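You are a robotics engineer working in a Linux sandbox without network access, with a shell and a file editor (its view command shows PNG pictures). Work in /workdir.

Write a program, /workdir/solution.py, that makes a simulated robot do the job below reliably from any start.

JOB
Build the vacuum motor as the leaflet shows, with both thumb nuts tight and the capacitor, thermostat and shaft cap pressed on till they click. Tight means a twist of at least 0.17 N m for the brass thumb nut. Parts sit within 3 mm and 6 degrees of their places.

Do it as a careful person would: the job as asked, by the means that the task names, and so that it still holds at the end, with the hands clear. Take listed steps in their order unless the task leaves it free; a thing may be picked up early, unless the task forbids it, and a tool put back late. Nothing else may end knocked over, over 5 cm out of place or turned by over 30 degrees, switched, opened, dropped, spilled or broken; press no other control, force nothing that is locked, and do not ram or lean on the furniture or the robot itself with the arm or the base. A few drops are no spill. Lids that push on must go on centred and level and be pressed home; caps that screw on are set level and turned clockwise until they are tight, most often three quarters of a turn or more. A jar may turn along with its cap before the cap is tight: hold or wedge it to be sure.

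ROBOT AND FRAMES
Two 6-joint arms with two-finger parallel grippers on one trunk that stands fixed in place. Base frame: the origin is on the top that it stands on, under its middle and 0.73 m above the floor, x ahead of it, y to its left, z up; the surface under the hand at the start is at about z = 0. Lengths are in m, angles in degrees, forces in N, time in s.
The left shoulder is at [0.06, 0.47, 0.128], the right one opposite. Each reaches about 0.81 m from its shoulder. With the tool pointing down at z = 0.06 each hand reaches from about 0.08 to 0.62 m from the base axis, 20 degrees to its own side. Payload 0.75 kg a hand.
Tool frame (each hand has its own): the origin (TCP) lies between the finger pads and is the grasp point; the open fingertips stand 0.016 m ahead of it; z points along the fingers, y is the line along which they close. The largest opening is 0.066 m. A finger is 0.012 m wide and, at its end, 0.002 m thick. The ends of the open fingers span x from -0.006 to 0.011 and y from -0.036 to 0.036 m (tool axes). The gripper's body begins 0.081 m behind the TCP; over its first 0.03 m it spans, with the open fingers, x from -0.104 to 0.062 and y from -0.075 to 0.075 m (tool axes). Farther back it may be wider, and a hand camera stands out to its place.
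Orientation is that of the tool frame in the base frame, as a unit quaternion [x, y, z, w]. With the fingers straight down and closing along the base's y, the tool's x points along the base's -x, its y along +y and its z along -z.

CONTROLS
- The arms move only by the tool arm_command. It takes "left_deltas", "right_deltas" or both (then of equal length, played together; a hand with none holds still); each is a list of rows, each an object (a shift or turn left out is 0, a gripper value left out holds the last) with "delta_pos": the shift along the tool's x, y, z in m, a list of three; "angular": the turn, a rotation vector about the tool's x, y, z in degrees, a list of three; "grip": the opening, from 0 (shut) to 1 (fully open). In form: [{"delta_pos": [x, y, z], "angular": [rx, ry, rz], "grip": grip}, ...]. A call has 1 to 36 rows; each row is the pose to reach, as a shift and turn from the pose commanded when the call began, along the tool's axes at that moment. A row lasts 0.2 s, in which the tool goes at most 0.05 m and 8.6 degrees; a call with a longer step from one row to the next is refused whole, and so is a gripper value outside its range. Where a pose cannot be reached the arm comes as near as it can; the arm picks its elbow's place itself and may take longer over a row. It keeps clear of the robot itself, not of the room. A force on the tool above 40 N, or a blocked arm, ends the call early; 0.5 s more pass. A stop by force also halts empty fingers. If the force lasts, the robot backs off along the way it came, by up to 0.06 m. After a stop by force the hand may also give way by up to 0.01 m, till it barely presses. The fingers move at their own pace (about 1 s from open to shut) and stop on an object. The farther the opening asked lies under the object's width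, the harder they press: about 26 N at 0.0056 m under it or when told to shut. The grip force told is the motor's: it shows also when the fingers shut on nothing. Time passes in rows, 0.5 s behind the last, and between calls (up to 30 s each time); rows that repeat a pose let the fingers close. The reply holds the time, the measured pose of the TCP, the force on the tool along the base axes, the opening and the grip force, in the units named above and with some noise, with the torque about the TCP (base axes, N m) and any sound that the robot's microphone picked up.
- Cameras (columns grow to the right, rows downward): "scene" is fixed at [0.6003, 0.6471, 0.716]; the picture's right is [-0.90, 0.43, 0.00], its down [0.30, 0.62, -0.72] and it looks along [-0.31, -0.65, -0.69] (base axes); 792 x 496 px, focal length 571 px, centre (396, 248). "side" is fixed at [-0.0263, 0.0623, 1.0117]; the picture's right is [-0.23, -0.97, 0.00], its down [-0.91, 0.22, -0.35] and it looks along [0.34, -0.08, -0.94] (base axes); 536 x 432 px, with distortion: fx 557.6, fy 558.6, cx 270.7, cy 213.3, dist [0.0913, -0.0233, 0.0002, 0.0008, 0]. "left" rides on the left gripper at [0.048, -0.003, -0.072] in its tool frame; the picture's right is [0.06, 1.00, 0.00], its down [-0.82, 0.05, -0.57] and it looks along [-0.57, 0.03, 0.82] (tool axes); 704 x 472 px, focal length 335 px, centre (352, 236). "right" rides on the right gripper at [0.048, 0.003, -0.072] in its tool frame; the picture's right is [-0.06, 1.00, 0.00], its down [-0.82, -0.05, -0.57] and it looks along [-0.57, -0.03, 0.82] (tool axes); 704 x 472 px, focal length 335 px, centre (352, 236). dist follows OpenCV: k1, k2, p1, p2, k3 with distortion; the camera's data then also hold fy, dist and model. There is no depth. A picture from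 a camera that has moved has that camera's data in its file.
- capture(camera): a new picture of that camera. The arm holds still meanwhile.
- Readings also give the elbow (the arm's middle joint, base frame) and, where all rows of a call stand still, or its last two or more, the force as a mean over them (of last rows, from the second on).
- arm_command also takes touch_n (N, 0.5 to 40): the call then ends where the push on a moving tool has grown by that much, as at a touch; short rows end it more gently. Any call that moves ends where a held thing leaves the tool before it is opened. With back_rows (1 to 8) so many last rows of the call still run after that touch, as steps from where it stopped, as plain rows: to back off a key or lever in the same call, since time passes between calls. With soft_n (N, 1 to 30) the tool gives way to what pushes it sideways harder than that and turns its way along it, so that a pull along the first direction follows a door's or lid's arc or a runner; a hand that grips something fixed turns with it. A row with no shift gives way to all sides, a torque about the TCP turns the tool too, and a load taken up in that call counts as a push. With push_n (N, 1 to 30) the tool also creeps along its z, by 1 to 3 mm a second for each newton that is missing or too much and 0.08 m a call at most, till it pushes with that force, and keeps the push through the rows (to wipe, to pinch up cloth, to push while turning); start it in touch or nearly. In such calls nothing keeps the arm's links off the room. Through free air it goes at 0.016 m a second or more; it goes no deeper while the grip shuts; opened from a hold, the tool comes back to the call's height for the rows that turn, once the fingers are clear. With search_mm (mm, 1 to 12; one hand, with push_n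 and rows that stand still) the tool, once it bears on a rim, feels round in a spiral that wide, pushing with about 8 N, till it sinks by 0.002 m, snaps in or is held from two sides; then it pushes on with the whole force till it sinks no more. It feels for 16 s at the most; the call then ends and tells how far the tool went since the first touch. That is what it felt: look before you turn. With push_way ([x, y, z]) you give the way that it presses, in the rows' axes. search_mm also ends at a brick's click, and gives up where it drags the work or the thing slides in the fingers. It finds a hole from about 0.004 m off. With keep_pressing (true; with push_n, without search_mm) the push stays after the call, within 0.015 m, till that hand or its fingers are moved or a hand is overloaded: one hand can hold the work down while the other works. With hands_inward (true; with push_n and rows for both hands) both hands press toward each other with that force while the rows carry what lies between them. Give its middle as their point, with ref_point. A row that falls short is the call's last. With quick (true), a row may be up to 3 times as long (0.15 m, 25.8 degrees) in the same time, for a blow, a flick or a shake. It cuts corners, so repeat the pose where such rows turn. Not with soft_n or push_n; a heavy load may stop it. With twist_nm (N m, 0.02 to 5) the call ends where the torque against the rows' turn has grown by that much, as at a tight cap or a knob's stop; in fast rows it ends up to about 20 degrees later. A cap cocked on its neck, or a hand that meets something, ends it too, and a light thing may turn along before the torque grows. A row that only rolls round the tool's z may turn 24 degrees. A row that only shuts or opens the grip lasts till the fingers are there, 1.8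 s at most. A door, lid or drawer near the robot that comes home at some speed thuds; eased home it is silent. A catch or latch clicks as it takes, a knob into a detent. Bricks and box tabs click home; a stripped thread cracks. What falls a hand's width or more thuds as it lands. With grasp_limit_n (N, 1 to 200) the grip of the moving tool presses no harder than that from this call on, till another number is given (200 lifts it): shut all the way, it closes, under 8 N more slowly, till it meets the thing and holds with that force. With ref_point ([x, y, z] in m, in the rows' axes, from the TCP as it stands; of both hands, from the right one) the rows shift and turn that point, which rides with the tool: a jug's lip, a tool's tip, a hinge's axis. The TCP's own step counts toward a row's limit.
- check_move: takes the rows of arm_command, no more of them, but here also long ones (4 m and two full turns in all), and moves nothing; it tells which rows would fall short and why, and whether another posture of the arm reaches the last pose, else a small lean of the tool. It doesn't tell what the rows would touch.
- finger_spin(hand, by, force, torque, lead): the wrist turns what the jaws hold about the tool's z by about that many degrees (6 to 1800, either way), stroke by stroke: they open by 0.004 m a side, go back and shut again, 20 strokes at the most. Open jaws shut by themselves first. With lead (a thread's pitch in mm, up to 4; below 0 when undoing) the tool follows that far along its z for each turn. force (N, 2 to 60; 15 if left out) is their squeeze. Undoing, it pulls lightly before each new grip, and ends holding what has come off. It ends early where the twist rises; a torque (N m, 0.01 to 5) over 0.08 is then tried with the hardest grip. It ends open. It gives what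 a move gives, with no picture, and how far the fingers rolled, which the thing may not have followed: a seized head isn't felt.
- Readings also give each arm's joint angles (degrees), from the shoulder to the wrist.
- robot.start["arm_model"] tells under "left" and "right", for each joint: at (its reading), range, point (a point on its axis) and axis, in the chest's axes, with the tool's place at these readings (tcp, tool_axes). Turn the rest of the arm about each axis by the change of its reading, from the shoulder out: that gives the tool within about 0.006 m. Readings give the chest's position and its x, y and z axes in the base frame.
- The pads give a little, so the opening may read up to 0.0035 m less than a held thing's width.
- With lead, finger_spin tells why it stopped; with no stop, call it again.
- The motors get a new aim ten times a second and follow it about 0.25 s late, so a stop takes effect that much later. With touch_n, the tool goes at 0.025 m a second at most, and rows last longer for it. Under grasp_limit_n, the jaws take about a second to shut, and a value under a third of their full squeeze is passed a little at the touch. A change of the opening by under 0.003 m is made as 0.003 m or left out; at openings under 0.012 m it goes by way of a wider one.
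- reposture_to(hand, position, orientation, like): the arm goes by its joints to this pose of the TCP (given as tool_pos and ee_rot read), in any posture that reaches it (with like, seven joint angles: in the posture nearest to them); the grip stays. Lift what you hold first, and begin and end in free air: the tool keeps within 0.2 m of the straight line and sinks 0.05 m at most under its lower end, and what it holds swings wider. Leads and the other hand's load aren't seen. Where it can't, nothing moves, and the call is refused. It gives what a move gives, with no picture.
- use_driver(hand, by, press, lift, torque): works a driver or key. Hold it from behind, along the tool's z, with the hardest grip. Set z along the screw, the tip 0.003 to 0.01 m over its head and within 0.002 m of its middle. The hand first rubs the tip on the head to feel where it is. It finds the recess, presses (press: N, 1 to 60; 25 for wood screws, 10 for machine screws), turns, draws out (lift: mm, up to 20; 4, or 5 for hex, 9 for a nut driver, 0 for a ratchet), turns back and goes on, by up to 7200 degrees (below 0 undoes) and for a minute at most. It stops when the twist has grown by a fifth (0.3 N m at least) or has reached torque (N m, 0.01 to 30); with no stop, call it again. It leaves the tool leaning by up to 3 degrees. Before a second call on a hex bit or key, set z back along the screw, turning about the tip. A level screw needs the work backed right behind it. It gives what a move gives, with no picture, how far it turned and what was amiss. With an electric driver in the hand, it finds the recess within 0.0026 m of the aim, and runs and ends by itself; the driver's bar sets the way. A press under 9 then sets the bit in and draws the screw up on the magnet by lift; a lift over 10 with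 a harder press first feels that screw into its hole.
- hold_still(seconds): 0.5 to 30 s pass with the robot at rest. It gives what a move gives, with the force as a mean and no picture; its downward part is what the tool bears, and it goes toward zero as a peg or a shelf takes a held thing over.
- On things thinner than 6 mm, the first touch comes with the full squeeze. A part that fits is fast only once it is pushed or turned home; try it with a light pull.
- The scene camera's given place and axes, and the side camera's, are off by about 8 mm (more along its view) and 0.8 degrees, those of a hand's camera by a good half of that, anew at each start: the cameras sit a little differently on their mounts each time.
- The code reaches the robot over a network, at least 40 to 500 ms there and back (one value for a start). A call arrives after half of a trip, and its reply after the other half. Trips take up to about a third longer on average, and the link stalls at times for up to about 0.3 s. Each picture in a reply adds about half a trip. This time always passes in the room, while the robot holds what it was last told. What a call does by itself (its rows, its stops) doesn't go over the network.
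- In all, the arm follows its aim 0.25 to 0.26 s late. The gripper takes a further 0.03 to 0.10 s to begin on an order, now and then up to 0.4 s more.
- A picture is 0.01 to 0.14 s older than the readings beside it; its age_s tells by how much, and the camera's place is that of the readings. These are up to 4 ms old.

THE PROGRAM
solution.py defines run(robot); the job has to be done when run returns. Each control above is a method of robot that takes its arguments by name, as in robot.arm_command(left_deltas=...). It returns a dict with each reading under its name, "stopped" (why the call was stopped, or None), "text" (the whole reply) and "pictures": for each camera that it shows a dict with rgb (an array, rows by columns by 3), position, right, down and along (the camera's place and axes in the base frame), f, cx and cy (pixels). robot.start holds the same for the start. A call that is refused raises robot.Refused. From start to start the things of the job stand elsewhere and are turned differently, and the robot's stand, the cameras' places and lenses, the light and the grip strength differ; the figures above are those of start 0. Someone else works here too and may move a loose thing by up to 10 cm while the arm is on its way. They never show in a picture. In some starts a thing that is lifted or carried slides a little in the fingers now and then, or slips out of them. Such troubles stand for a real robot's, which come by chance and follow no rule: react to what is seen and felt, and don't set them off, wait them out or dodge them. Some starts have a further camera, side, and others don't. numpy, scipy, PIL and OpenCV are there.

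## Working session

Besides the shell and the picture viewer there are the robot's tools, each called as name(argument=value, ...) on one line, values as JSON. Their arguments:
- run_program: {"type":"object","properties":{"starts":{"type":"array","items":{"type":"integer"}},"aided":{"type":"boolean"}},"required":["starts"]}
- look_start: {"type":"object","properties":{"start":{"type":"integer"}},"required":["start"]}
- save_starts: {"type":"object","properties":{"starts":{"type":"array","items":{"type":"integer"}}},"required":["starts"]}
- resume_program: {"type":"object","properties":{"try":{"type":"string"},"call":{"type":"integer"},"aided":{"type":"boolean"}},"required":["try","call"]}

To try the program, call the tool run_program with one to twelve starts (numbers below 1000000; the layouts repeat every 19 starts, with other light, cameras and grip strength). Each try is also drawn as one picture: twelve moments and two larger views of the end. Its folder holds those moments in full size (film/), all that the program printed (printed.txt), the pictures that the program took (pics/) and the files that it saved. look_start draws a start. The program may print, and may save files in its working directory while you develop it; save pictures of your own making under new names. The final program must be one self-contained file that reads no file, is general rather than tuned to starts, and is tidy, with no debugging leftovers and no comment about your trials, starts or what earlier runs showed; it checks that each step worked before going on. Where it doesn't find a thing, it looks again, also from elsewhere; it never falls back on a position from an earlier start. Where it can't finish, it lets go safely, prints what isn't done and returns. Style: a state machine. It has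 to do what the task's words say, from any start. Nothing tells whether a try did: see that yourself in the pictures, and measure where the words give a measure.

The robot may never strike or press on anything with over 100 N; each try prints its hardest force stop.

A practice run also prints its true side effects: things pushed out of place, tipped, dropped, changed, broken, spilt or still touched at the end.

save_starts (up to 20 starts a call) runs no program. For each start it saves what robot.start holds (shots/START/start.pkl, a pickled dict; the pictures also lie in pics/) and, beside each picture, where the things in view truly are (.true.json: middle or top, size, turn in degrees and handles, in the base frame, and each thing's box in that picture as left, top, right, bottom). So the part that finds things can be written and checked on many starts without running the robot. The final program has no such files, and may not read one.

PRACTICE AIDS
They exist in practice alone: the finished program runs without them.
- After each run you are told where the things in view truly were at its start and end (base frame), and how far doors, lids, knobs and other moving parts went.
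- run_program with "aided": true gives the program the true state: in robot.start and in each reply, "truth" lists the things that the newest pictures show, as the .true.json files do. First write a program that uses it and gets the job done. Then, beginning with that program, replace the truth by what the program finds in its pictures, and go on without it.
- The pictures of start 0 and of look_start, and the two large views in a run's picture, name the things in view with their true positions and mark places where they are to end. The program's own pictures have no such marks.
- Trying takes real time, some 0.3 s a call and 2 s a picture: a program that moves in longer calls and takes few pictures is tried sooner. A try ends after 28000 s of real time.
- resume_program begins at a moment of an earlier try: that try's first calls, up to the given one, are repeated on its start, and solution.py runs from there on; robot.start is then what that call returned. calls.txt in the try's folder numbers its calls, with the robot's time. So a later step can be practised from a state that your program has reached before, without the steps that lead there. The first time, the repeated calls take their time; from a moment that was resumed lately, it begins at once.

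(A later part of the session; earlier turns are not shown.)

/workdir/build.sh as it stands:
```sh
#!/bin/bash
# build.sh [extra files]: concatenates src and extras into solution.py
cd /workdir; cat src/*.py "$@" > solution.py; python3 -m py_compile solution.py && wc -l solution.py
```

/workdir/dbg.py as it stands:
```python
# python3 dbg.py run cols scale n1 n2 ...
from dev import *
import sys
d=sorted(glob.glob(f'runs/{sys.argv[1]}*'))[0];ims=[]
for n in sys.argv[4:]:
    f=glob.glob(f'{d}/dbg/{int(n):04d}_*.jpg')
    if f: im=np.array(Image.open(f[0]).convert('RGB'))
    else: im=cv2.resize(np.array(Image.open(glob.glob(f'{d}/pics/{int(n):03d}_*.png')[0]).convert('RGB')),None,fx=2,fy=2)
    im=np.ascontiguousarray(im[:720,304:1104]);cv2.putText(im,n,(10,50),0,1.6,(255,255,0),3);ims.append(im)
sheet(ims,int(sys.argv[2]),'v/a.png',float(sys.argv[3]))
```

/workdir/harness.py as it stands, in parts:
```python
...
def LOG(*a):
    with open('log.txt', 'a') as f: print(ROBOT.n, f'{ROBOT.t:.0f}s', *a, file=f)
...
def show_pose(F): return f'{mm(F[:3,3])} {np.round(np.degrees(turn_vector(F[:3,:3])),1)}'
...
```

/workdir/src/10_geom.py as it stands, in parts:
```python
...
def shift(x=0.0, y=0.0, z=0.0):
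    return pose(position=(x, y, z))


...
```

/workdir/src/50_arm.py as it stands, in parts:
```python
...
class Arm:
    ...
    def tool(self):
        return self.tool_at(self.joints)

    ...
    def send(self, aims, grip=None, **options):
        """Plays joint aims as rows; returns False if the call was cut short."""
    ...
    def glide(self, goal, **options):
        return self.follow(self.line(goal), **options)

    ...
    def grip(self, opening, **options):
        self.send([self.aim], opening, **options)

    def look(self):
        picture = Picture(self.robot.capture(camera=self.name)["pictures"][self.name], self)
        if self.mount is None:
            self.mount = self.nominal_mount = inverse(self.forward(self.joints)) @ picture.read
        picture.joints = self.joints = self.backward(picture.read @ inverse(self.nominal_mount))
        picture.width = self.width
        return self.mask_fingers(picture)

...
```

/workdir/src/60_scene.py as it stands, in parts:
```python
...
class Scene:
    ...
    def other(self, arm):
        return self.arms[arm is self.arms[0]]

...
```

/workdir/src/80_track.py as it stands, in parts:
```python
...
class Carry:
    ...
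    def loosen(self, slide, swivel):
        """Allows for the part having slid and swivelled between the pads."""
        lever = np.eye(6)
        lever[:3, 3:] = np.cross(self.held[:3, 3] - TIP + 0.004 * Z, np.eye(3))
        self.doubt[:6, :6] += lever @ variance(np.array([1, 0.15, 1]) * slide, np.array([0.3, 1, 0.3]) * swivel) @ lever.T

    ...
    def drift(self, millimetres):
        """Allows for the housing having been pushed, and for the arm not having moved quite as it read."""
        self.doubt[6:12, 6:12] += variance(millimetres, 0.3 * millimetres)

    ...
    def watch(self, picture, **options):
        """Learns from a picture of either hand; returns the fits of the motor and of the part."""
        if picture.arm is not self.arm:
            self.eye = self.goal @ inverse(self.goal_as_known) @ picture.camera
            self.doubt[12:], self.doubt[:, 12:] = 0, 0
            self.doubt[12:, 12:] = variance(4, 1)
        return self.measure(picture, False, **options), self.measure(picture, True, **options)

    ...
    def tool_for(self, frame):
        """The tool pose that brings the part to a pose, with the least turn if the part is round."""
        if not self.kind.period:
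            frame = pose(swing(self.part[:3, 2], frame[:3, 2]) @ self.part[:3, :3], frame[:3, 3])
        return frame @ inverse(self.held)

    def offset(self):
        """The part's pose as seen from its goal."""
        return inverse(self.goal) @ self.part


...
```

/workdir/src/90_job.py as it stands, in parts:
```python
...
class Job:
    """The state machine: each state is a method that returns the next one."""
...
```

resume_program(try="010_start2", call=92)

```text
start 2: the program ran to its end; ended at 306 s after 54 calls; force stops 0; side effects: mo thermostat is still touched; picture: runs/014_start2/film.png
truly, at the start (base frame, m): motor housing middle [0.318, 0.085, 0.092], turned -90.0 degrees; ball bearing middle [0.28, 0.214, 0.018], turned -18.0 degrees; ball bearing middle [0.374, -0.283, 0.018], turned 163.0 degrees; long steel spacer middle [0.175, 0.339, 0.016], turned -57.0 degrees; short nylon spacer middle [0.258, -0.179, 0.022], turned 114.0 degrees; long steel spacer middle [0.233, 0.31, 0.028], turned 87.0 degrees; short nylon spacer middle [0.398, -0.225, 0.022], turned 7.0 degrees; field coil middle [0.365, 0.412, 0.03], turned -96.0 degrees; armature middle [0.359, -0.046, 0.031], turned -71.0 degrees; brush plate middle [0.458, 0.3, 0.029], turned -90.0 degrees; carbon brush middle [0.345, 0.279, 0.021], turned -30.0 degrees; carbon brush middle [0.428, -0.134, 0.021], turned -139.0 degrees; end bracket middle [0.471, 0.138, 0.019], turned -107.0 degrees; cooling fan middle [0.331, -0.159, 0.024], turned 30.0 degrees; brass thumb nut middle [0.225, -0.065, 0.023], turned -51.0 degrees; brass thumb nut middle [0.484, -0.182, 0.023], turned 90.0 degrees
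truly, at the end (base frame, m): motor housing middle [0.318, 0.085, 0.092], turned -90.0 degrees; ball bearing middle [0.28, 0.214, 0.018], turned -18.0 degrees; ball bearing middle [0.374, -0.283, 0.018], turned 163.0 degrees; long steel spacer middle [0.175, 0.339, 0.016], turned -57.0 degrees; short nylon spacer middle [0.258, -0.179, 0.022], turned 114.0 degrees; long steel spacer middle [0.233, 0.31, 0.028], turned 87.0 degrees; short nylon spacer middle [0.398, -0.225, 0.022], turned 7.0 degrees; field coil middle [0.365, 0.412, 0.03], turned -96.0 degrees; armature middle [0.359, -0.046, 0.031], turned -71.0 degrees; brush plate middle [0.458, 0.3, 0.029], turned -90.0 degrees; carbon brush middle [0.345, 0.279, 0.021], turned -30.0 degrees; carbon brush middle [0.428, -0.134, 0.021], turned -139.0 degrees; end bracket middle [0.471, 0.138, 0.019], turned -107.0 degrees; cooling fan middle [0.331, -0.159, 0.024], turned 30.0 degrees; brass thumb nut middle [0.225, -0.065, 0.023], turned -51.0 degrees; brass thumb nut middle [0.484, -0.182, 0.023], turned 90.0 degrees
calls 146 t 306.0
```

```bash
cd /workdir && grep -v fit runs/014_start2/log.txt
```

```text
92 0s INSERT thermostat cpu1
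112 260s 3 [3.  1.2 0.5] +0.09>+0.01(0.0) +0.09>+0.02(0.1) +0.09>+0.00(0.0) -0.09>-0.01(0.1) -0.09>+0.02(0.2) -0.09>+0.00(0.0) -0.09>-0.01(0.1) +0.18>+0.03(0.0) +0.18>+0.00(0.0) -0.18>-0.01(0.1) -0.18>+0.04(0.0) +0.18>-0.07(0.0) -0.18>+0.00(0.0) +0.35>+0.00(0.0) -0.35>+0.04(0.1) +0.35>+0.00(0.0) -0.35>+0.00(0.0)
129 283s 4 [-1.2  3.2 -0.3] +0.09>+0.03(0.0) +0.09>+0.01(0.1) +0.09>+0.03(0.0) -0.09>+0.06(0.3) -0.09>-0.00(0.0) -0.09>-0.00(0.0) -0.09>-0.03(0.0) +0.18>-0.04(0.1) +0.18>-0.03(0.0) -0.18>+0.01(0.1) -0.18>+0.00(0.0) +0.18>+0.03(0.0) -0.18>-0.04(0.1) +0.35>+0.00(0.3) -0.35>-0.00(0.0) +0.35>-0.00(0.0) -0.35>-0.03(0.0)
146 306s 0 [7.2 3.8 0. ] +0.09>-0.05(0.1) +0.09>+0.06(0.1) +0.09>+0.19(0.4) -0.09>+0.01(0.1) -0.09>+0.00(0.0) -0.09>+0.00(0.0) -0.09>-0.06(0.1) +0.18>-0.01(0.0) +0.18>+0.02(0.0) -0.18>+0.00(0.0) -0.18>-0.02(0.0) +0.18>+0.00(0.0) -0.18>-0.02(0.0) +0.35>-0.01(0.1) -0.35>+0.00(0.0) +0.35>+0.00(0.0) -0.35>+0.01(0.0)
```

```bash
cd /workdir && cat > exp.py <<'EOF'
def PREP(job):
    for a in job.arms: a.way=np.zeros(6)
def insert(self):
    c=self.carry;a=c.arm;h=self.scene.other(a)
    def see():
        c.drift(.3);c.loosen(.3,1)
        for w in (a,h): c.watch(w.look(),tries=9)
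        LOG('seen',show_pose(c.offset()))
    def say(t): LOG(t,show_pose(c.offset()),a.reply['left_contact_force'],a.reply['stopped'],a.reply['text'].split('chest axes')[1].split('\n',1)[1:])
    see();see()
    a.glide(c.tool_for(c.goal@shift(x=.0013,z=.004)));say('near')
    a.glide(c.tool_for(c.goal@shift(x=.0013,z=-.003)),pace=.003,free=False);say('touch');see()
    a.send([a.aim]*3,push_n=10,search_mm=3,push_way=(-a.tool[2,:3]).tolist());say('search');LOG(a.reply['text']);see()
    a.send([a.aim]*8,push_n=25,push_way=(-a.tool[2,:3]).tolist());say('push');LOG(a.reply['text']);see()
    a.send([a.aim]*2);say('hold')
    a.grip(.024);say('open')
    a.send([a.aim]*2);say('hold')
Job.insert=insert
EOF
./build.sh harness.py exp.py
```

```text
1882 solution.py
```

resume_program(try="010_start2", call=92)

```text
start 2: the program ran to its end; ended at 269 s after 17 calls; force stops 0; side effects: mo housing is still touched; picture: runs/015_start2/film.png
truly, at the start (base frame, m): motor housing middle [0.318, 0.085, 0.092], turned -90.0 degrees; ball bearing middle [0.28, 0.214, 0.018], turned -18.0 degrees; ball bearing middle [0.374, -0.283, 0.018], turned 163.0 degrees; long steel spacer middle [0.175, 0.339, 0.016], turned -57.0 degrees; short nylon spacer middle [0.258, -0.179, 0.022], turned 114.0 degrees; long steel spacer middle [0.233, 0.31, 0.028], turned 87.0 degrees; short nylon spacer middle [0.398, -0.225, 0.022], turned 7.0 degrees; field coil middle [0.365, 0.412, 0.03], turned -96.0 degrees; armature middle [0.359, -0.046, 0.031], turned -71.0 degrees; brush plate middle [0.458, 0.3, 0.029], turned -90.0 degrees; carbon brush middle [0.345, 0.279, 0.021], turned -30.0 degrees; carbon brush middle [0.428, -0.134, 0.021], turned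 -139.0 degrees; end bracket middle [0.471, 0.138, 0.019], turned -107.0 degrees; cooling fan middle [0.331, -0.159, 0.024], turned 30.0 degrees; brass thumb nut middle [0.225, -0.065, 0.023], turned -51.0 degrees; brass thumb nut middle [0.484, -0.182, 0.023], turned 90.0 degrees
truly, at the end (base frame, m): motor housing middle [0.318, 0.086, 0.092], turned -90.0 degrees; ball bearing middle [0.28, 0.214, 0.018], turned -18.0 degrees; ball bearing middle [0.374, -0.283, 0.018], turned 163.0 degrees; long steel spacer middle [0.175, 0.339, 0.016], turned -57.0 degrees; short nylon spacer middle [0.258, -0.179, 0.022], turned 114.0 degrees; long steel spacer middle [0.233, 0.31, 0.028], turned 87.0 degrees; short nylon spacer middle [0.398, -0.225, 0.022], turned 7.0 degrees; field coil middle [0.365, 0.412, 0.03], turned -96.0 degrees; armature middle [0.364, -0.057, 0.031], turned -71.0 degrees; brush plate middle [0.458, 0.3, 0.029], turned -90.0 degrees; carbon brush middle [0.345, 0.279, 0.021], turned -30.0 degrees; carbon brush middle [0.428, -0.134, 0.021], turned -139.0 degrees; end bracket middle [0.471, 0.138, 0.019], turned -107.0 degrees; cooling fan middle [0.331, -0.159, 0.024], turned 30.0 degrees; brass thumb nut middle [0.226, -0.065, 0.023], turned -51.0 degrees; brass thumb nut middle [0.484, -0.182, 0.023], turned 90.0 degrees
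calls 109 t 268.4
```

```bash
cd /workdir && grep -v -E "fit|right_|elbow|chest|joint" runs/015_start2/log.txt
```

```text
92 0s INSERT thermostat cpu1
94 0s seen [ 0.1 -0.3 15.7] [-0.3 -0.5  0.1]
96 0s seen [-0.  -0.4 15.9] [-0.3 -0.1  0.1]
97 237s near [0.9 1.1 2.8] [0.1 0.  0.2] [-2.0, 1.5, 1.2] None []
98 239s touch [ 0.3  0.2 -3.4] [0.5 0.2 0.4] [-1.6, 1.9, 3.6] None []
100 239s seen [ 0.1 -0.2 -3.5] [0.4 0.5 0.3]
101 258s search [-0.2  0.7 -4.1] [-1.9 -0.1 -2.5] [-5.1, -11.4, 13.9] None []
101 258s t: 258.1
left_tool_pos: [0.2804, 0.056, 0.0816]
left_ee_rot: [0.117, 0.987, -0.015, 0.111]
left_contact_force: [-5.1, -11.4, 13.9]
left_mean force: [-2.15, -0.94, 10.75]
left_moment: [0.2, 0.22, 0.04]
left_width: 0.0146
left_finger_force: 33.1
the left tool went since the first touch: [0.0, 0.0018, -0.0003]
103 258s seen [ 0.   0.4 -4.3] [-1.9  0.7 -2.5]
104 262s push [ 0.6  0.3 -6.1] [-2.6  0.1 -2.9] [-8.7, -3.5, 25.9] None ['heard: snap']
104 262s t: 262.5
left_tool_pos: [0.2807, 0.056, 0.0798]
left_ee_rot: [0.12, 0.986, -0.022, 0.115]
left_contact_force: [-8.7, -3.5, 25.9]
left_mean force: [-8.22, -5.0, 24.62]
left_moment: [0.42, 0.53, 0.23]
left_width: 0.0146
left_finger_force: 32.9
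heard: snap
106 262s seen [ 0.6 -0.1 -5.9] [-2.5  0.6 -2.9]
107 266s hold [ 0.7  0.  -6.1] [-2.5  0.6 -3. ] [-9.4, -3.0, 25.8] None []
108 267s open [ 1.3 -2.7 -5.6] [-3.1  0.2 -2.6] [-8.3, -4.8, 21.6] None []
109 268s hold [ 1.3 -2.7 -5.6] [-3.1  0.2 -2.6] [-8.2, -4.0, 22.6] None []
```

View /workdir/runs/015_start2/film.png

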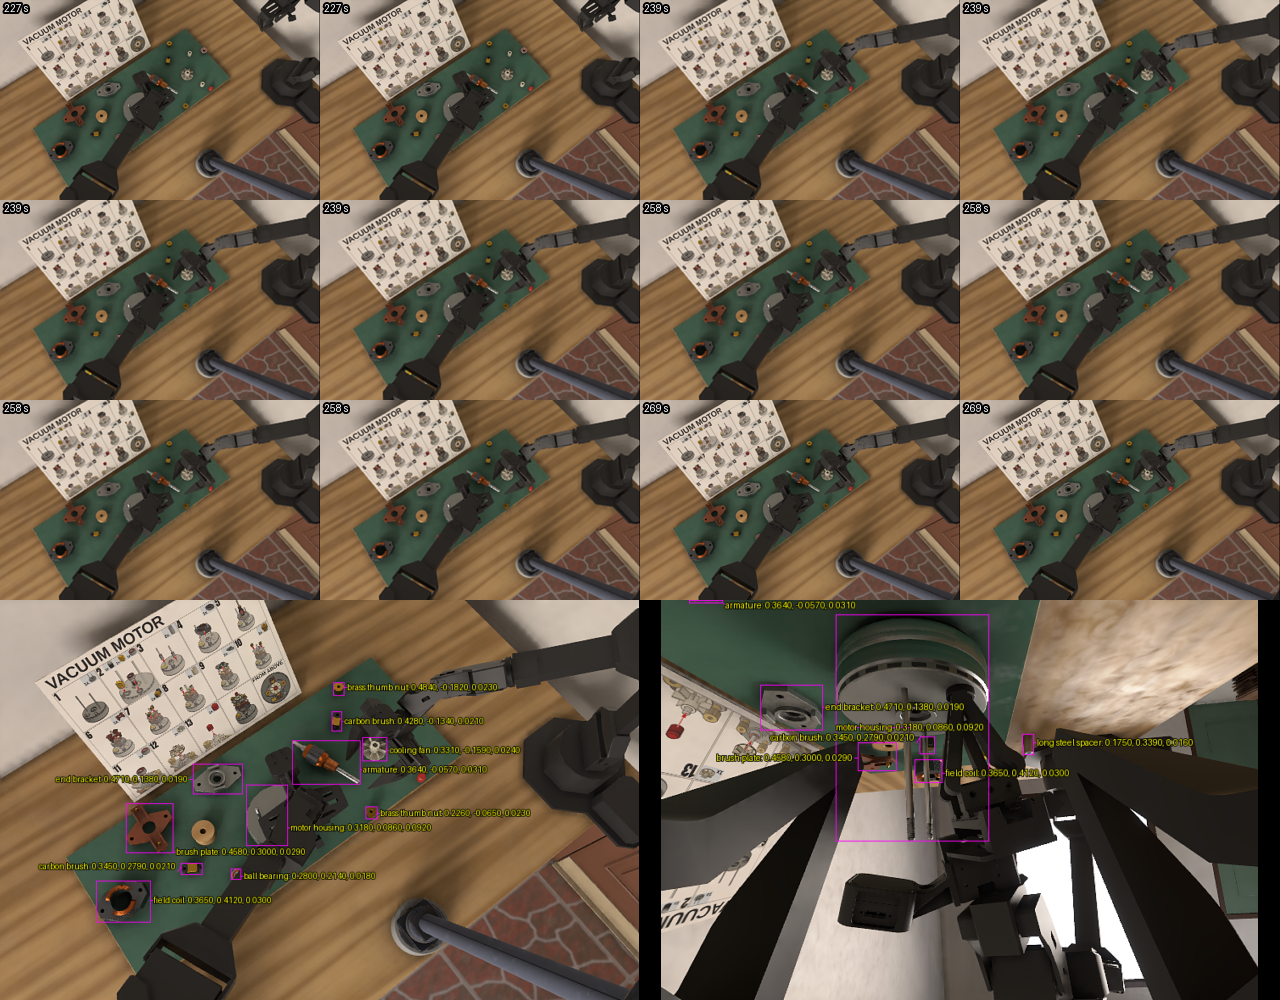

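```bash
cd /workdir && ls runs/015_start2/pics runs/015_start2/film; python3 dbg.py 015 2 .8 100 106
```

```text
runs/015_start2/film:
00_227s.png
01_227s.png
02_239s.png
03_239s.png
04_239s.png
05_239s.png
06_258s.png
07_258s.png
08_258s.png
09_258s.png
10_269s.png
11_269s.png

runs/015_start2/pics:
121_left.json
121_left.png
122_right.json
122_right.png
123_left.json
123_left.png
124_right.json
124_right.png
128_left.json
128_left.png
129_right.json
129_right.png
132_left.json
132_left.png
133_right.json
133_right.png
135_left.json
135_left.png
136_right.json
136_right.png
```

View /workdir/v/a.png

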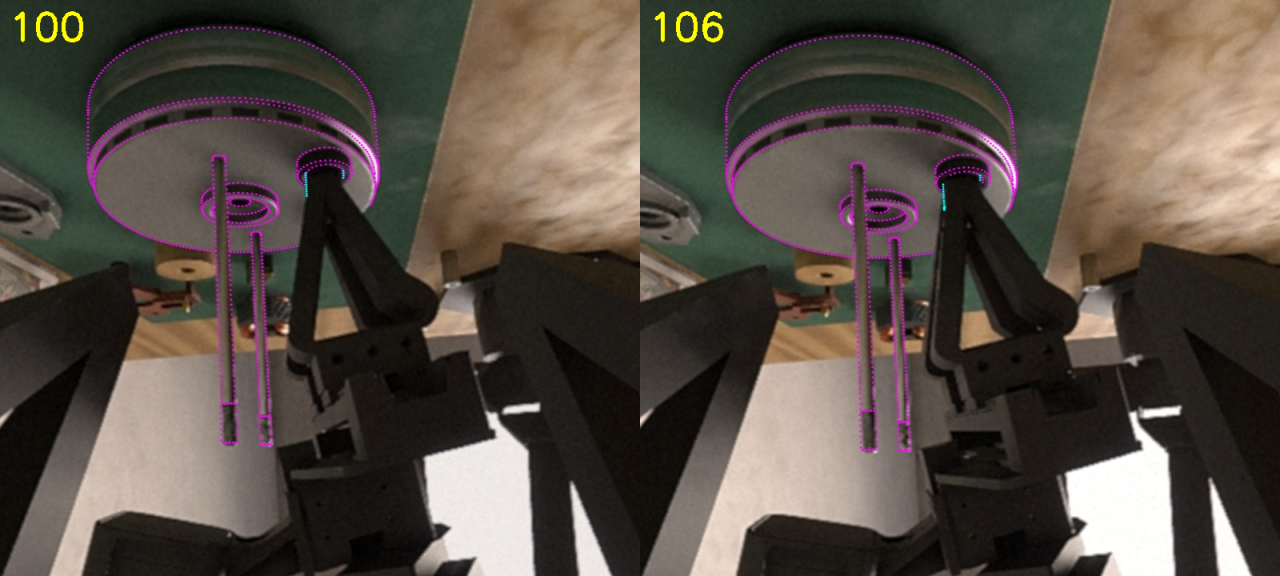

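```bash
cd /workdir && ls && wc -l src/*.py harness.py exp.py && cat src/10_geom.py src/20_shape.py src/30_parts.py src/35_kinds.py
```

```text
__pycache__
an1.py
build.sh
cal1.pkl
col.pkl
dbg.py
dev.py
exp.py
harness.py
kin.py
meas.py
obs.pkl
pics
plot.py
resume.txt
runs
shots
solution.py
src
start0
t1.py
t10.py
t11.py
t12.py
t13.py
t14.py
t15.py
t16.py
t17.py
t18.py
t19.py
t2.py
t20.py
t21.py
t22.py
t3.py
t4.py
t5.py
t6.py
t7.py
t8.py
t9.py
v
   85 src/10_geom.py
  226 src/20_shape.py
   66 src/30_parts.py
   60 src/35_kinds.py
  208 src/40_see.py
  261 src/50_arm.py
  125 src/60_scene.py
  289 src/65_spot.py
  144 src/70_plan.py
   32 src/75_steps.py
  101 src/80_track.py
  170 src/90_job.py
   97 harness.py
   18 exp.py
 1882 total
import copy
import functools
import itertools
import math

import cv2
import numpy as np
from scipy.optimize import linear_sum_assignment
from scipy.spatial import ConvexHull, cKDTree
from scipy.spatial.transform import Rotation

MM = 0.001
X, Y, Z = np.eye(3)


# ---------------------------------------------------------------- poses

def turn(vector):
    """Rotation matrix of a rotation vector in radians."""
    return cv2.Rodrigues(np.asarray(vector, float))[0]


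def turn_vector(rotation):
    return Rotation.from_matrix(rotation).as_rotvec()


def about(axis, degrees):
    """The rotation about a unit axis by one angle or by each of many."""
    x, y, z = axis
    cross, angle = np.array([[0, -z, y], [z, 0, -x], [-y, x, 0]]), np.radians(degrees)[..., None, None]
    return np.eye(3) + np.sin(angle) * cross + (1 - np.cos(angle)) * (cross @ cross)


def pose(rotation=np.eye(3), position=(0, 0, 0)):
    result = np.zeros(np.shape(rotation)[:-2] + (4, 4))
    result[..., :3, :3], result[..., :3, 3], result[..., 3, 3] = rotation, position, 1
    return result


def shift(x=0.0, y=0.0, z=0.0):
    return pose(position=(x, y, z))


def inverse(frame):
    return np.linalg.inv(frame)


def apply(frame, points):
    return np.asarray(points) @ frame[:3, :3].T + frame[:3, 3]


def unit(vector):
    return vector / (np.linalg.norm(vector, axis=-1, keepdims=True) + 1e-12)


def angle_between(a, b):
    return math.degrees(math.acos(np.clip(unit(a) @ unit(b), -1, 1)))


def swing(a, b):
    """The shortest rotation that takes direction a to direction b."""
    axis = np.cross(a, b)
    if np.linalg.norm(axis) < 1e-9:
        axis = np.cross(a, X if abs(unit(a)[0]) < 0.9 else Y)
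    return about(unit(axis), angle_between(a, b))


def nudge(frame, step):
    """The frame shifted by step[:3] and turned about its own origin by step[3:]."""
    return pose(turn(step[3:]) @ frame[:3, :3], frame[:3, 3] + step[:3])


def gap(start, goal):
    """The step that nudges start onto goal."""
    return np.r_[goal[:3, 3] - start[:3, 3], turn_vector(goal[:3, :3] @ start[:3, :3].T)]


def wrap(degrees, period=360):
    return (degrees + period / 2) % period - period / 2


def heading(vector):
    return math.degrees(math.atan2(vector[1], vector[0]))


# ---------------------------------------------------------------- shapes

class Solid:
    """A convex body along z with round holes through it; it is given in millimetres."""

    def __init__(self, low, high, paint, side=None, radius=None, at=(0, 0), outline=None, holes=(), taper=None):
        self.low, self.high = low * MM, high * MM
        self.paint, self.side = paint, side or paint
        self.holes = np.array(holes, float).reshape(-1, 3) * MM
        self.round = outline is None
        if self.round:
            self.at = np.array(at, float) * MM
            self.radii = np.array([radius, taper or radius]) * MM
        else:
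            self.outline = np.array(outline, float) * MM
            along = unit(np.roll(self.outline, -1, 0) - self.outline)
            self.normals = np.c_[along[:, 1], -along[:, 0]]
            self.offsets = (self.normals * self.outline).sum(1)

    def contains(self, points):
        flat = points[:, :2]
        inside = (points[:, 2] > self.low) & (points[:, 2] < self.high)
        if self.round:
            inside &= np.linalg.norm(flat - self.at, axis=1) < np.interp(points[:, 2], (self.low, self.high), self.radii)
        else:
            inside &= (flat @ self.normals.T < self.offsets).all(1)
        for x, y, radius in self.holes:
            inside &= np.hypot(flat[:, 0] - x, flat[:, 1] - y) > radius
        return inside

    def passage(self, points, rays):
        """How far each unit ray from a point runs through the body."""
        def in_circle(centre, radius):
            offset = points[:, :2] - centre
            a = (rays[:, :2] ** 2).sum(1) + 1e-12
            b = (offset * rays[:, :2]).sum(1)
            root = np.sqrt(np.maximum(b * b - a * ((offset ** 2).sum(1) - radius ** 2), 0))
            return (-b - root) / a, (-b + root) / a

        ends = (np.array([[self.low], [self.high]]) - points[:, 2]) / (rays[:, 2] + 1e-12)
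        enter, leave = np.maximum(ends.min(0), 0), ends.max(0)
        if self.round:
            near, far = in_circle(self.at, self.radii.min() - 0.1 * MM)
        else:
            slope = rays[:, :2] @ self.normals.T + 1e-12
            hit = (self.offsets - 0.1 * MM - points[:, :2] @ self.normals.T) / slope
            near, far = np.where(slope < 0, hit, -1).max(1), np.where(slope > 0, hit, 1).min(1)
        enter, leave = np.maximum(enter, near), np.minimum(leave, far)
        length = leave - enter
        for x, y, radius in self.holes:
            near, far = in_circle((x, y), radius + 0.1 * MM)
            length = length - np.maximum(np.minimum(leave, far) - np.maximum(enter, near), 0)
        return length

    def rim(self, level, step):
        """Points and outward normals round the outside, at a level from 0 (bottom) to 1 (top)."""
        height = self.low + level * (self.high - self.low)
        if self.round:
            return circle(self.at, np.interp(level, (0, 1), self.radii), height, step)
        points, normals = [], []
        for start, end, normal in zip(self.outline, np.roll(self.outline, -1, 0), self.normals):
            for share in spread(np.linalg.norm(end - start), step):
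                points.append([*(start + share * (end - start)), height])
                normals.append([*normal, 0])
        return np.array(points), np.array(normals)


def spread(length, step):
    count = max(1, round(length / step))
    return (np.arange(count) + 0.5) / count


def circle(centre, radius, height, step):
    angles = 2 * np.pi * spread(max(2 * np.pi * radius, 14 * step), step)
    normals = np.c_[np.cos(angles), np.sin(angles), 0 * angles]
    return normals * radius + [*centre, height], normals


def post(x, y, radius, low, high):
    levels = np.arange(low, high + 1e-6, 0.012)
    return np.vstack([circle((x, y), radius, level, 0.012)[0] for level in levels])


def disc(diameter, low, high, paint, side=None, bore=0, at=(0, 0), top=None):
    holes = [(*at, bore / 2)] if bore else []
    return Solid(low, high, paint, side, radius=diameter / 2, at=at, holes=holes, taper=top and top / 2)


def block(xs, ys, low, high, paint, side=None, holes=()):
    outline = [(xs[0], ys[0]), (xs[1], ys[0]), (xs[1], ys[1]), (xs[0], ys[1])]
    return Solid(low, high, paint, side, outline=outline, holes=holes)


def plate(corners, low, high, paint, side=None, holes=()):
    """A plate that is the same in all four quadrants; corners lists those of the first."""
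    half = list(corners) + [(-x, y) for x, y in reversed(corners) if x]
    return Solid(low, high, paint, side, outline=half + [(-x, -y) for x, y in half], holes=holes)


class Shape:
    """Solids joined into one thing, with samples of its edges and of its painted faces."""

    def __init__(self, *solids, step=1.5):
        self.solids, self.step = solids, step * MM
        self.edges, self.tangents = self._sample_edges()
        self.faces, self.normals, self.paints = self._sample_faces()
        self.shuffle = np.random.default_rng(0).permutation(len(self.faces))
        self.pieces = [np.vstack([solid.rim(level, self.step)[0] for level in (0, 1)]) for solid in solids]
        rims = np.vstack(self.pieces)
        skin = np.vstack([rims, self.faces])
        self.cloud = skin[np.unique(np.round(skin / (2 * self.step)), axis=0, return_index=True)[1]]
        self.box = np.array([rims.min(0), rims.max(0)])
        self.centre = self.box.mean(0)
        self.radius = np.linalg.norm(rims - self.centre, axis=1).max()

    def contains(self, points, solids=None):
        inside = np.zeros(len(points), bool)
        for solid in self.solids if solids is None else solids:
            inside |= solid.contains(points)
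        return inside

    def hides(self, points, eye):
        rays = unit(eye - points)
        hidden = np.zeros(len(points), bool)
        for solid in self.solids:
            hidden |= solid.passage(points, rays) > 0.4 * MM
        return hidden

    def _sample_edges(self):
        points, tangents = [], []
        for solid in self.solids:
            alike = [other for other in self.solids if other is not solid and other.paint == solid.paint]
            for level, up in ((0, -Z), (1, Z)):
                rims = [solid.rim(level, self.step)]
                for x, y, radius in solid.holes:
                    rim, normals = circle((x, y), radius, solid.high if level else solid.low, self.step)
                    rims.append((rim, -normals))
                for rim, normals in rims:
                    beside = self.contains(rim + 0.3 * MM * (normals - up), alike)
                    beyond = self.contains(rim + 0.3 * MM * (up - normals), alike)
                    across = self.contains(rim + 0.3 * MM * (up + normals), alike)
                    crease = ~beside & ~beyond | (beside ^ beyond) & across
                    points.append(rim[crease])
                    tangents.append(np.cross(Z, normals[crease]))
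            if not solid.round:
                heights = solid.low + spread(solid.high - solid.low, self.step) * (solid.high - solid.low)
                line = np.array([[*corner, height] for corner in solid.outline for height in heights])
                points.append(line)
                tangents.append(np.tile(Z, (len(line), 1)))
        return np.vstack(points), np.vstack(tangents)

    def _sample_faces(self):
        points, normals, paints = [], [], []
        step = 1.3 * self.step
        for solid in self.solids:
            for level in spread(solid.high - solid.low, step):
                rim, outward = solid.rim(level, step)
                points.append(rim), normals.append(outward), paints.extend([solid.side] * len(rim))
            for level, up in ((0, -Z), (1, Z)):
                rim = solid.rim(level, step)[0]
                low, size = rim.min(0), np.ptp(rim, axis=0)
                grid = low + size * [[u, v, 0] for u in spread(size[0], step) for v in spread(size[1], step)]
                for aside in (X, -X, Y, -Y):
                    grid = grid[solid.contains(grid - 0.05 * MM * up + 0.5 * MM * aside)]
                points.append(grid), normals.append(np.tile(up, (len(grid), 1))), paints.extend([solid.paint] * len(grid))
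                for x, y, radius in solid.holes[solid.holes[:, 2] < 0.006]:
                    line = (2 * spread(2 * radius, step) - 1) * radius
                    mouth = np.array([[x + u, y + v, low[2]] for u in line for v in line if math.hypot(u, v) < 0.8 * radius])
                    if not self.contains([x + radius + MM, y, low[2]] + 0.3 * MM * up[None])[0]:
                        points.append(mouth), normals.append(np.tile(up, (len(mouth), 1))), paints.extend(["hole"] * len(mouth))
        points, normals = np.vstack(points), np.vstack(normals)
        bare = ~self.contains(points + 0.3 * MM * normals)
        return points[bare], normals[bare], np.array(paints)[bare]

    def outline(self, eye):
        """All edge samples as seen from the eye, those where round sides turn away included."""
        points, tangents = [self.edges], [self.tangents]
        for solid in self.solids:
            if solid.round and np.linalg.norm(eye[:2] - solid.at) > 1.05 * solid.radii.max():
                toward = eye[:2] - solid.at
                aside = math.acos(solid.radii.mean() / np.linalg.norm(toward))
                for sign in (-1, 1):
                    angle = math.atan2(toward[1], toward[0]) + sign * aside
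                    ends = [[*(solid.at + radius * np.array([math.cos(angle), math.sin(angle)])), height]
                            for radius, height in zip(solid.radii, (solid.low, solid.high))]
                    along = np.subtract(ends[1], ends[0])
                    line = ends[0] + spread(solid.high - solid.low, self.step)[:, None] * along
                    points.append(line)
                    tangents.append(np.tile(unit(along), (len(line), 1)))
        return np.vstack(points), np.vstack(tangents)


class Wire:
    """Straight edges, given in millimetres, that hide nothing."""

    centre, radius = np.zeros(3), 0.0

    def __init__(self, *lines, step=1.0):
        lines = np.array(lines, float) * MM
        self.edges = np.vstack([a + spread(np.linalg.norm(b - a), step * MM)[:, None] * (b - a) for a, b in lines])
        self.tangents = np.vstack([np.tile(unit(b - a), (len(spread(np.linalg.norm(b - a), step * MM)), 1))
                                   for a, b in lines])

    def outline(self, eye):
        return self.edges, self.tangents




class Hull:
    """The convex body round some points."""

    def __init__(self, points):
        self.points, self.planes = points, np.unique(ConvexHull(points).equations.round(6), axis=0)
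        self.centre = points.mean(0)
        self.radius = np.linalg.norm(points - self.centre, axis=1).max() + MM
        grid = np.mgrid[tuple(slice(low, high, 0.009) for low, high in zip(points.min(0), points.max(0)))].reshape(3, -1)
        self.cloud = np.vstack([points, grid.T[abs(self.distances(grid) + 0.004) < 0.006]])

    def distances(self, columns):
        return (self.planes[:, :3] @ columns + self.planes[:, 3:]).max(0)

    def hides(self, points, eye):
        slope = self.planes[:, :3] @ (eye - points).T + 1e-12
        hit = (0.7 * MM - self.planes[:, :3] @ points.T - self.planes[:, 3:]) / slope
        return np.where(slope < 0, hit, 0).max(0) < np.where(slope > 0, hit, 1).min(0)
# ---------------------------------------------------------------- the parts, measured in millimetres

STUD, PIN, DECK = 38, 42.5, 44
STUD_HOLES = [(-STUD, 0, 3.4), (STUD, 0, 3.4)]


def frame_of_blocks(x, y, width, depth, wall, low, high, paint):
    left, right, near, far = x - width / 2, x + width / 2, y - depth / 2, y + depth / 2
    return [block(xs, ys, low, high, paint) for xs, ys in (
        ((left, right), (near, near + wall)), ((left, right), (far - wall, far)),
        ((left, left + wall), (near, far)), ((right - wall, right), (near, far)))]


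def windings(low, high):
    pieces = []
    for middle in (90, 270):
        angles = np.radians(middle + np.linspace(-55, 55, 5))
        for a, b in zip(angles, angles[1:]):
            corners = [(r * math.cos(t), r * math.sin(t)) for r, t in ((20.8, a), (27.8, a), (27.8, b), (20.8, b))]
            pieces.append(Solid(low, high, "copper", outline=corners))
    return pieces


def span(sign, a, b):
    return sorted((sign * a, sign * b))


SIDES = (-1, 1)
HOUSING = Shape(
    disc(127.7, 37.6, DECK, "grey", "steel", bore=9.6), disc(132.2, 10, 37.6, "steel"),
    disc(35.7, DECK, DECK + 4.6, "grey", bore=26.7),
    disc(22.7, DECK, DECK + 5.5, "black", bore=16.5, at=(27, -41.8)),
    *frame_of_blocks(-26, -40.9, 26.3, 19.4, 2.7, DECK, DECK + 5.7, "black"),
    *[disc(5.1, DECK, 143.6, "steel", at=(s * STUD, 0)) for s in SIDES],
    *[disc(6, 143.6, 158, "steel", at=(s * STUD, 0)) for s in SIDES], step=2)
DRUM, SOCKETS = Shape(*HOUSING.solids[:3], step=2), Shape(*HOUSING.solids[3:8])
THERMOSTAT = Shape(disc(15.6, 0, 17, "black"), disc(15.6, 17, 22, "steel"), step=1)
CAPACITOR = Shape(block((-10, 10), (-6.25, 6.25), 0, 24, "yellow"), step=1)
BEARING = Shape(disc(26, 0, 11.8, "steel", bore=21), disc(21, 0.1, 11.7, "red", bore=15),
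                disc(15, 0, 11.8, "steel", bore=9.6), step=1)
SPACER = Shape(disc(16, 0, 32, "steel", bore=6.5), step=1)
COIL = Shape(plate([(46, 11), (24.7, 27.7)], 6.5, 29.5, "iron", holes=STUD_HOLES + [(0, 0, 19.5)]),
             *windings(0, 6.5), *windings(29.5, 36))
ARMATURE = Shape(
    disc(9, 0, 22, "steel"), disc(13, 22, 29, "steel"), disc(25, 29, 39, "copper", top=31), disc(35.6, 39, 67, "iron"),
    disc(32.5, 67, 80.6, "copper", top=26), disc(22.3, 80.6, 105.7, "copper"), disc(9, 105.7, 160, "steel"))
PLATE = Shape(
    plate([(47, 9), (14, 24.1)], 15, 20, "brown", holes=STUD_HOLES + [(0, 0, 12.75)]),
    *[block((-12.1, 12.1), span(s, 20, 52), 15, 20, "brown") for s in SIDES],
    *[block(span(t, 8.5, 11.7), span(s, 16.2, 46), 20, 24.4, "brown") for s in SIDES for t in SIDES],
    *[disc(3.8, 20, 34, "brass", at=(0, s * PIN)) for s in SIDES],
    *[disc(16, 0, 15, "brown", at=(s * STUD, 0), bore=6.8) for s in SIDES])
BRUSH = Shape(disc(16, 0, 17.8, "black", bore=5.5), block((-8, 8), (-24.5, -6), 0, 18, "brass"),
              block((-3.2, 3.2), (-29, -24.5), 3, 14, "black"), step=1)
NYLON = Shape(disc(16, 0, 18.6, "white", bore=6.4), step=1)
BRACKET = Shape(
    plate([(49, 10.1), (15, 26.7)], 0, 5.7, "grey", holes=STUD_HOLES + [(0, 0, 7.6)]),
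    disc(35.8, 5.7, 10.4, "grey", bore=26.5), *[block((-12, 12), span(s, 21.9, 26.7), 5.7, 13.6, "grey") for s in SIDES])
NUT = Shape(disc(22, 10, 22, "brass", bore=5.8), disc(14.4, 0, 10, "brass", bore=5.8), step=1)
BLADE = np.array([(9.4, -1), (24.5, -1), (24.5, 1), (9.4, 1)])
FAN = Shape(disc(50, 0, 2.5, "white", bore=9.7), disc(19.2, 2.5, 24, "white", bore=9.7),
            *[Solid(2.5, 13.5, "white", outline=BLADE @ about(Z, angle)[:2, :2]) for angle in range(0, 360, 45)])
CAP = Shape(disc(17.2, 0, 10, "red", bore=9.6), disc(17.2, 10, 12.3, "red"), disc(17.2, 12.3, 14.6, "red", top=13.5), step=1)
STAND = Shape(disc(44, 0, 27, "wood", bore=10.2))


class Kind:
    """A sort of part.

    It looks the same after a turn by period about its z (0: by any angle) and, if it flips, upside down.
    It can rest with any of ups pointing up. keys are the paints that give it away.
    Each grip is the y and z of a place to pinch, the heading along which the fingers close, and the width there.
    """

    def __init__(self, name, count, shape, keys, ups, grips, period=0, flips=False):
        self.name, self.count, self.shape, self.keys = name, count, shape, keys
        self.ups, self.grips, self.period, self.flips = ups, grips, period, flips

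    def postures(self, step):
        """For each way in which it can rest on a level top, rotations that cover its headings."""
        for up in self.ups:
            full = (self.period or step) if abs(up[2]) > 0.99 else 180 if self.flips and self.period < 360 else 360
            yield [about(Z, yaw) @ swing(up, Z) for yaw in np.arange(0, full, step)]

    @functools.lru_cache(maxsize=None)
    def twins(self, step=10):
        """The poses, in its own frame, in which it looks as it did."""
        over = shift(*self.shape.centre) @ pose(about(Y, 180)) @ shift(*-self.shape.centre)
        turns = [pose(about(Z, angle)) for angle in np.arange(0, 360, self.period or step)]
        return np.array(turns + [twin @ over for twin in turns if self.flips])

    def nearest_twin(self, frame, other):
        """Of the poses that look like the frame, the one that is turned least from the other."""
        twins = frame @ self.twins()
        twin = twins[np.argmax((twins[:, :3, :3] * other[:3, :3]).sum((1, 2)))]
        return twin if self.period else pose(swing(other[:3, 2], twin[:3, 2]) @ other[:3, :3], twin[:3, 3])

    def difference(self, a, b):
        """By how many degrees two of its poses differ visibly."""
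        return math.degrees(np.linalg.norm(gap(self.nearest_twin(a, b), b)[3:]))


class Thing:
    def __init__(self, kind, frame):
        self.kind, self.frame = kind, frame

    @property
    def centre(self):
        return apply(self.frame, self.kind.shape.centre)


KINDS = {kind.name: kind for kind in (
    Kind("thermostat", 1, THERMOSTAT, ("black", "steel"), (Z, -Z, X), [(0, 16, 90, 15.6)]),
    Kind("capacitor", 1, CAPACITOR, ("yellow",), (Z, X, Y), [(0, 17, 90, 12.5), (0, 17, 0, 20)], 180, True),
    Kind("bearing", 2, BEARING, ("red", "steel"), (Z, X), [(0, 9, 90, 26)], 0, True),
    Kind("steel spacer", 2, SPACER, ("steel",), (Z, X), [(0, 23, 90, 16)], 0, True),
    Kind("field coil", 1, COIL, ("copper",), (Z, Y), [(0, 22, 90, 55.4)], 180, True),
    Kind("armature", 1, ARMATURE, ("copper",), (X,), [(0, 91, 90, 22.3), (0, 55, 90, 35.6)]),
    Kind("brush plate", 1, PLATE, ("brown",), (Z, -Z), [(33, 21, 0, 24.2), (33, 21, 180, 24.2)], 180),
    Kind("brush", 2, BRUSH, ("brass",), (Z, X), [(-9, 12, 0, 16), (-9, 12, 180, 16)], 360, True),
    Kind("nylon spacer", 2, NYLON, ("white",), (Z, X), [(0, 12, 90, 16)], 0, True),
    Kind("end bracket", 1, BRACKET, ("grey",), (Z, -Z), [(0, 9, 90, 53.4)], 180),
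    Kind("thumb nut", 2, NUT, ("brass",), (Z, -Z, X), [(0, 17, 90, 22)]),
    Kind("fan", 1, FAN, ("white",), (Z, -Z), [(0, 20.5, 90, 19.2)], 45),
    Kind("shaft cap", 1, CAP, ("red",), (Z, -Z, X), [(0, 8.5, 90, 17.2)]),
    Kind("stand", 1, STAND, ("wood",), (Z,), []))}
```

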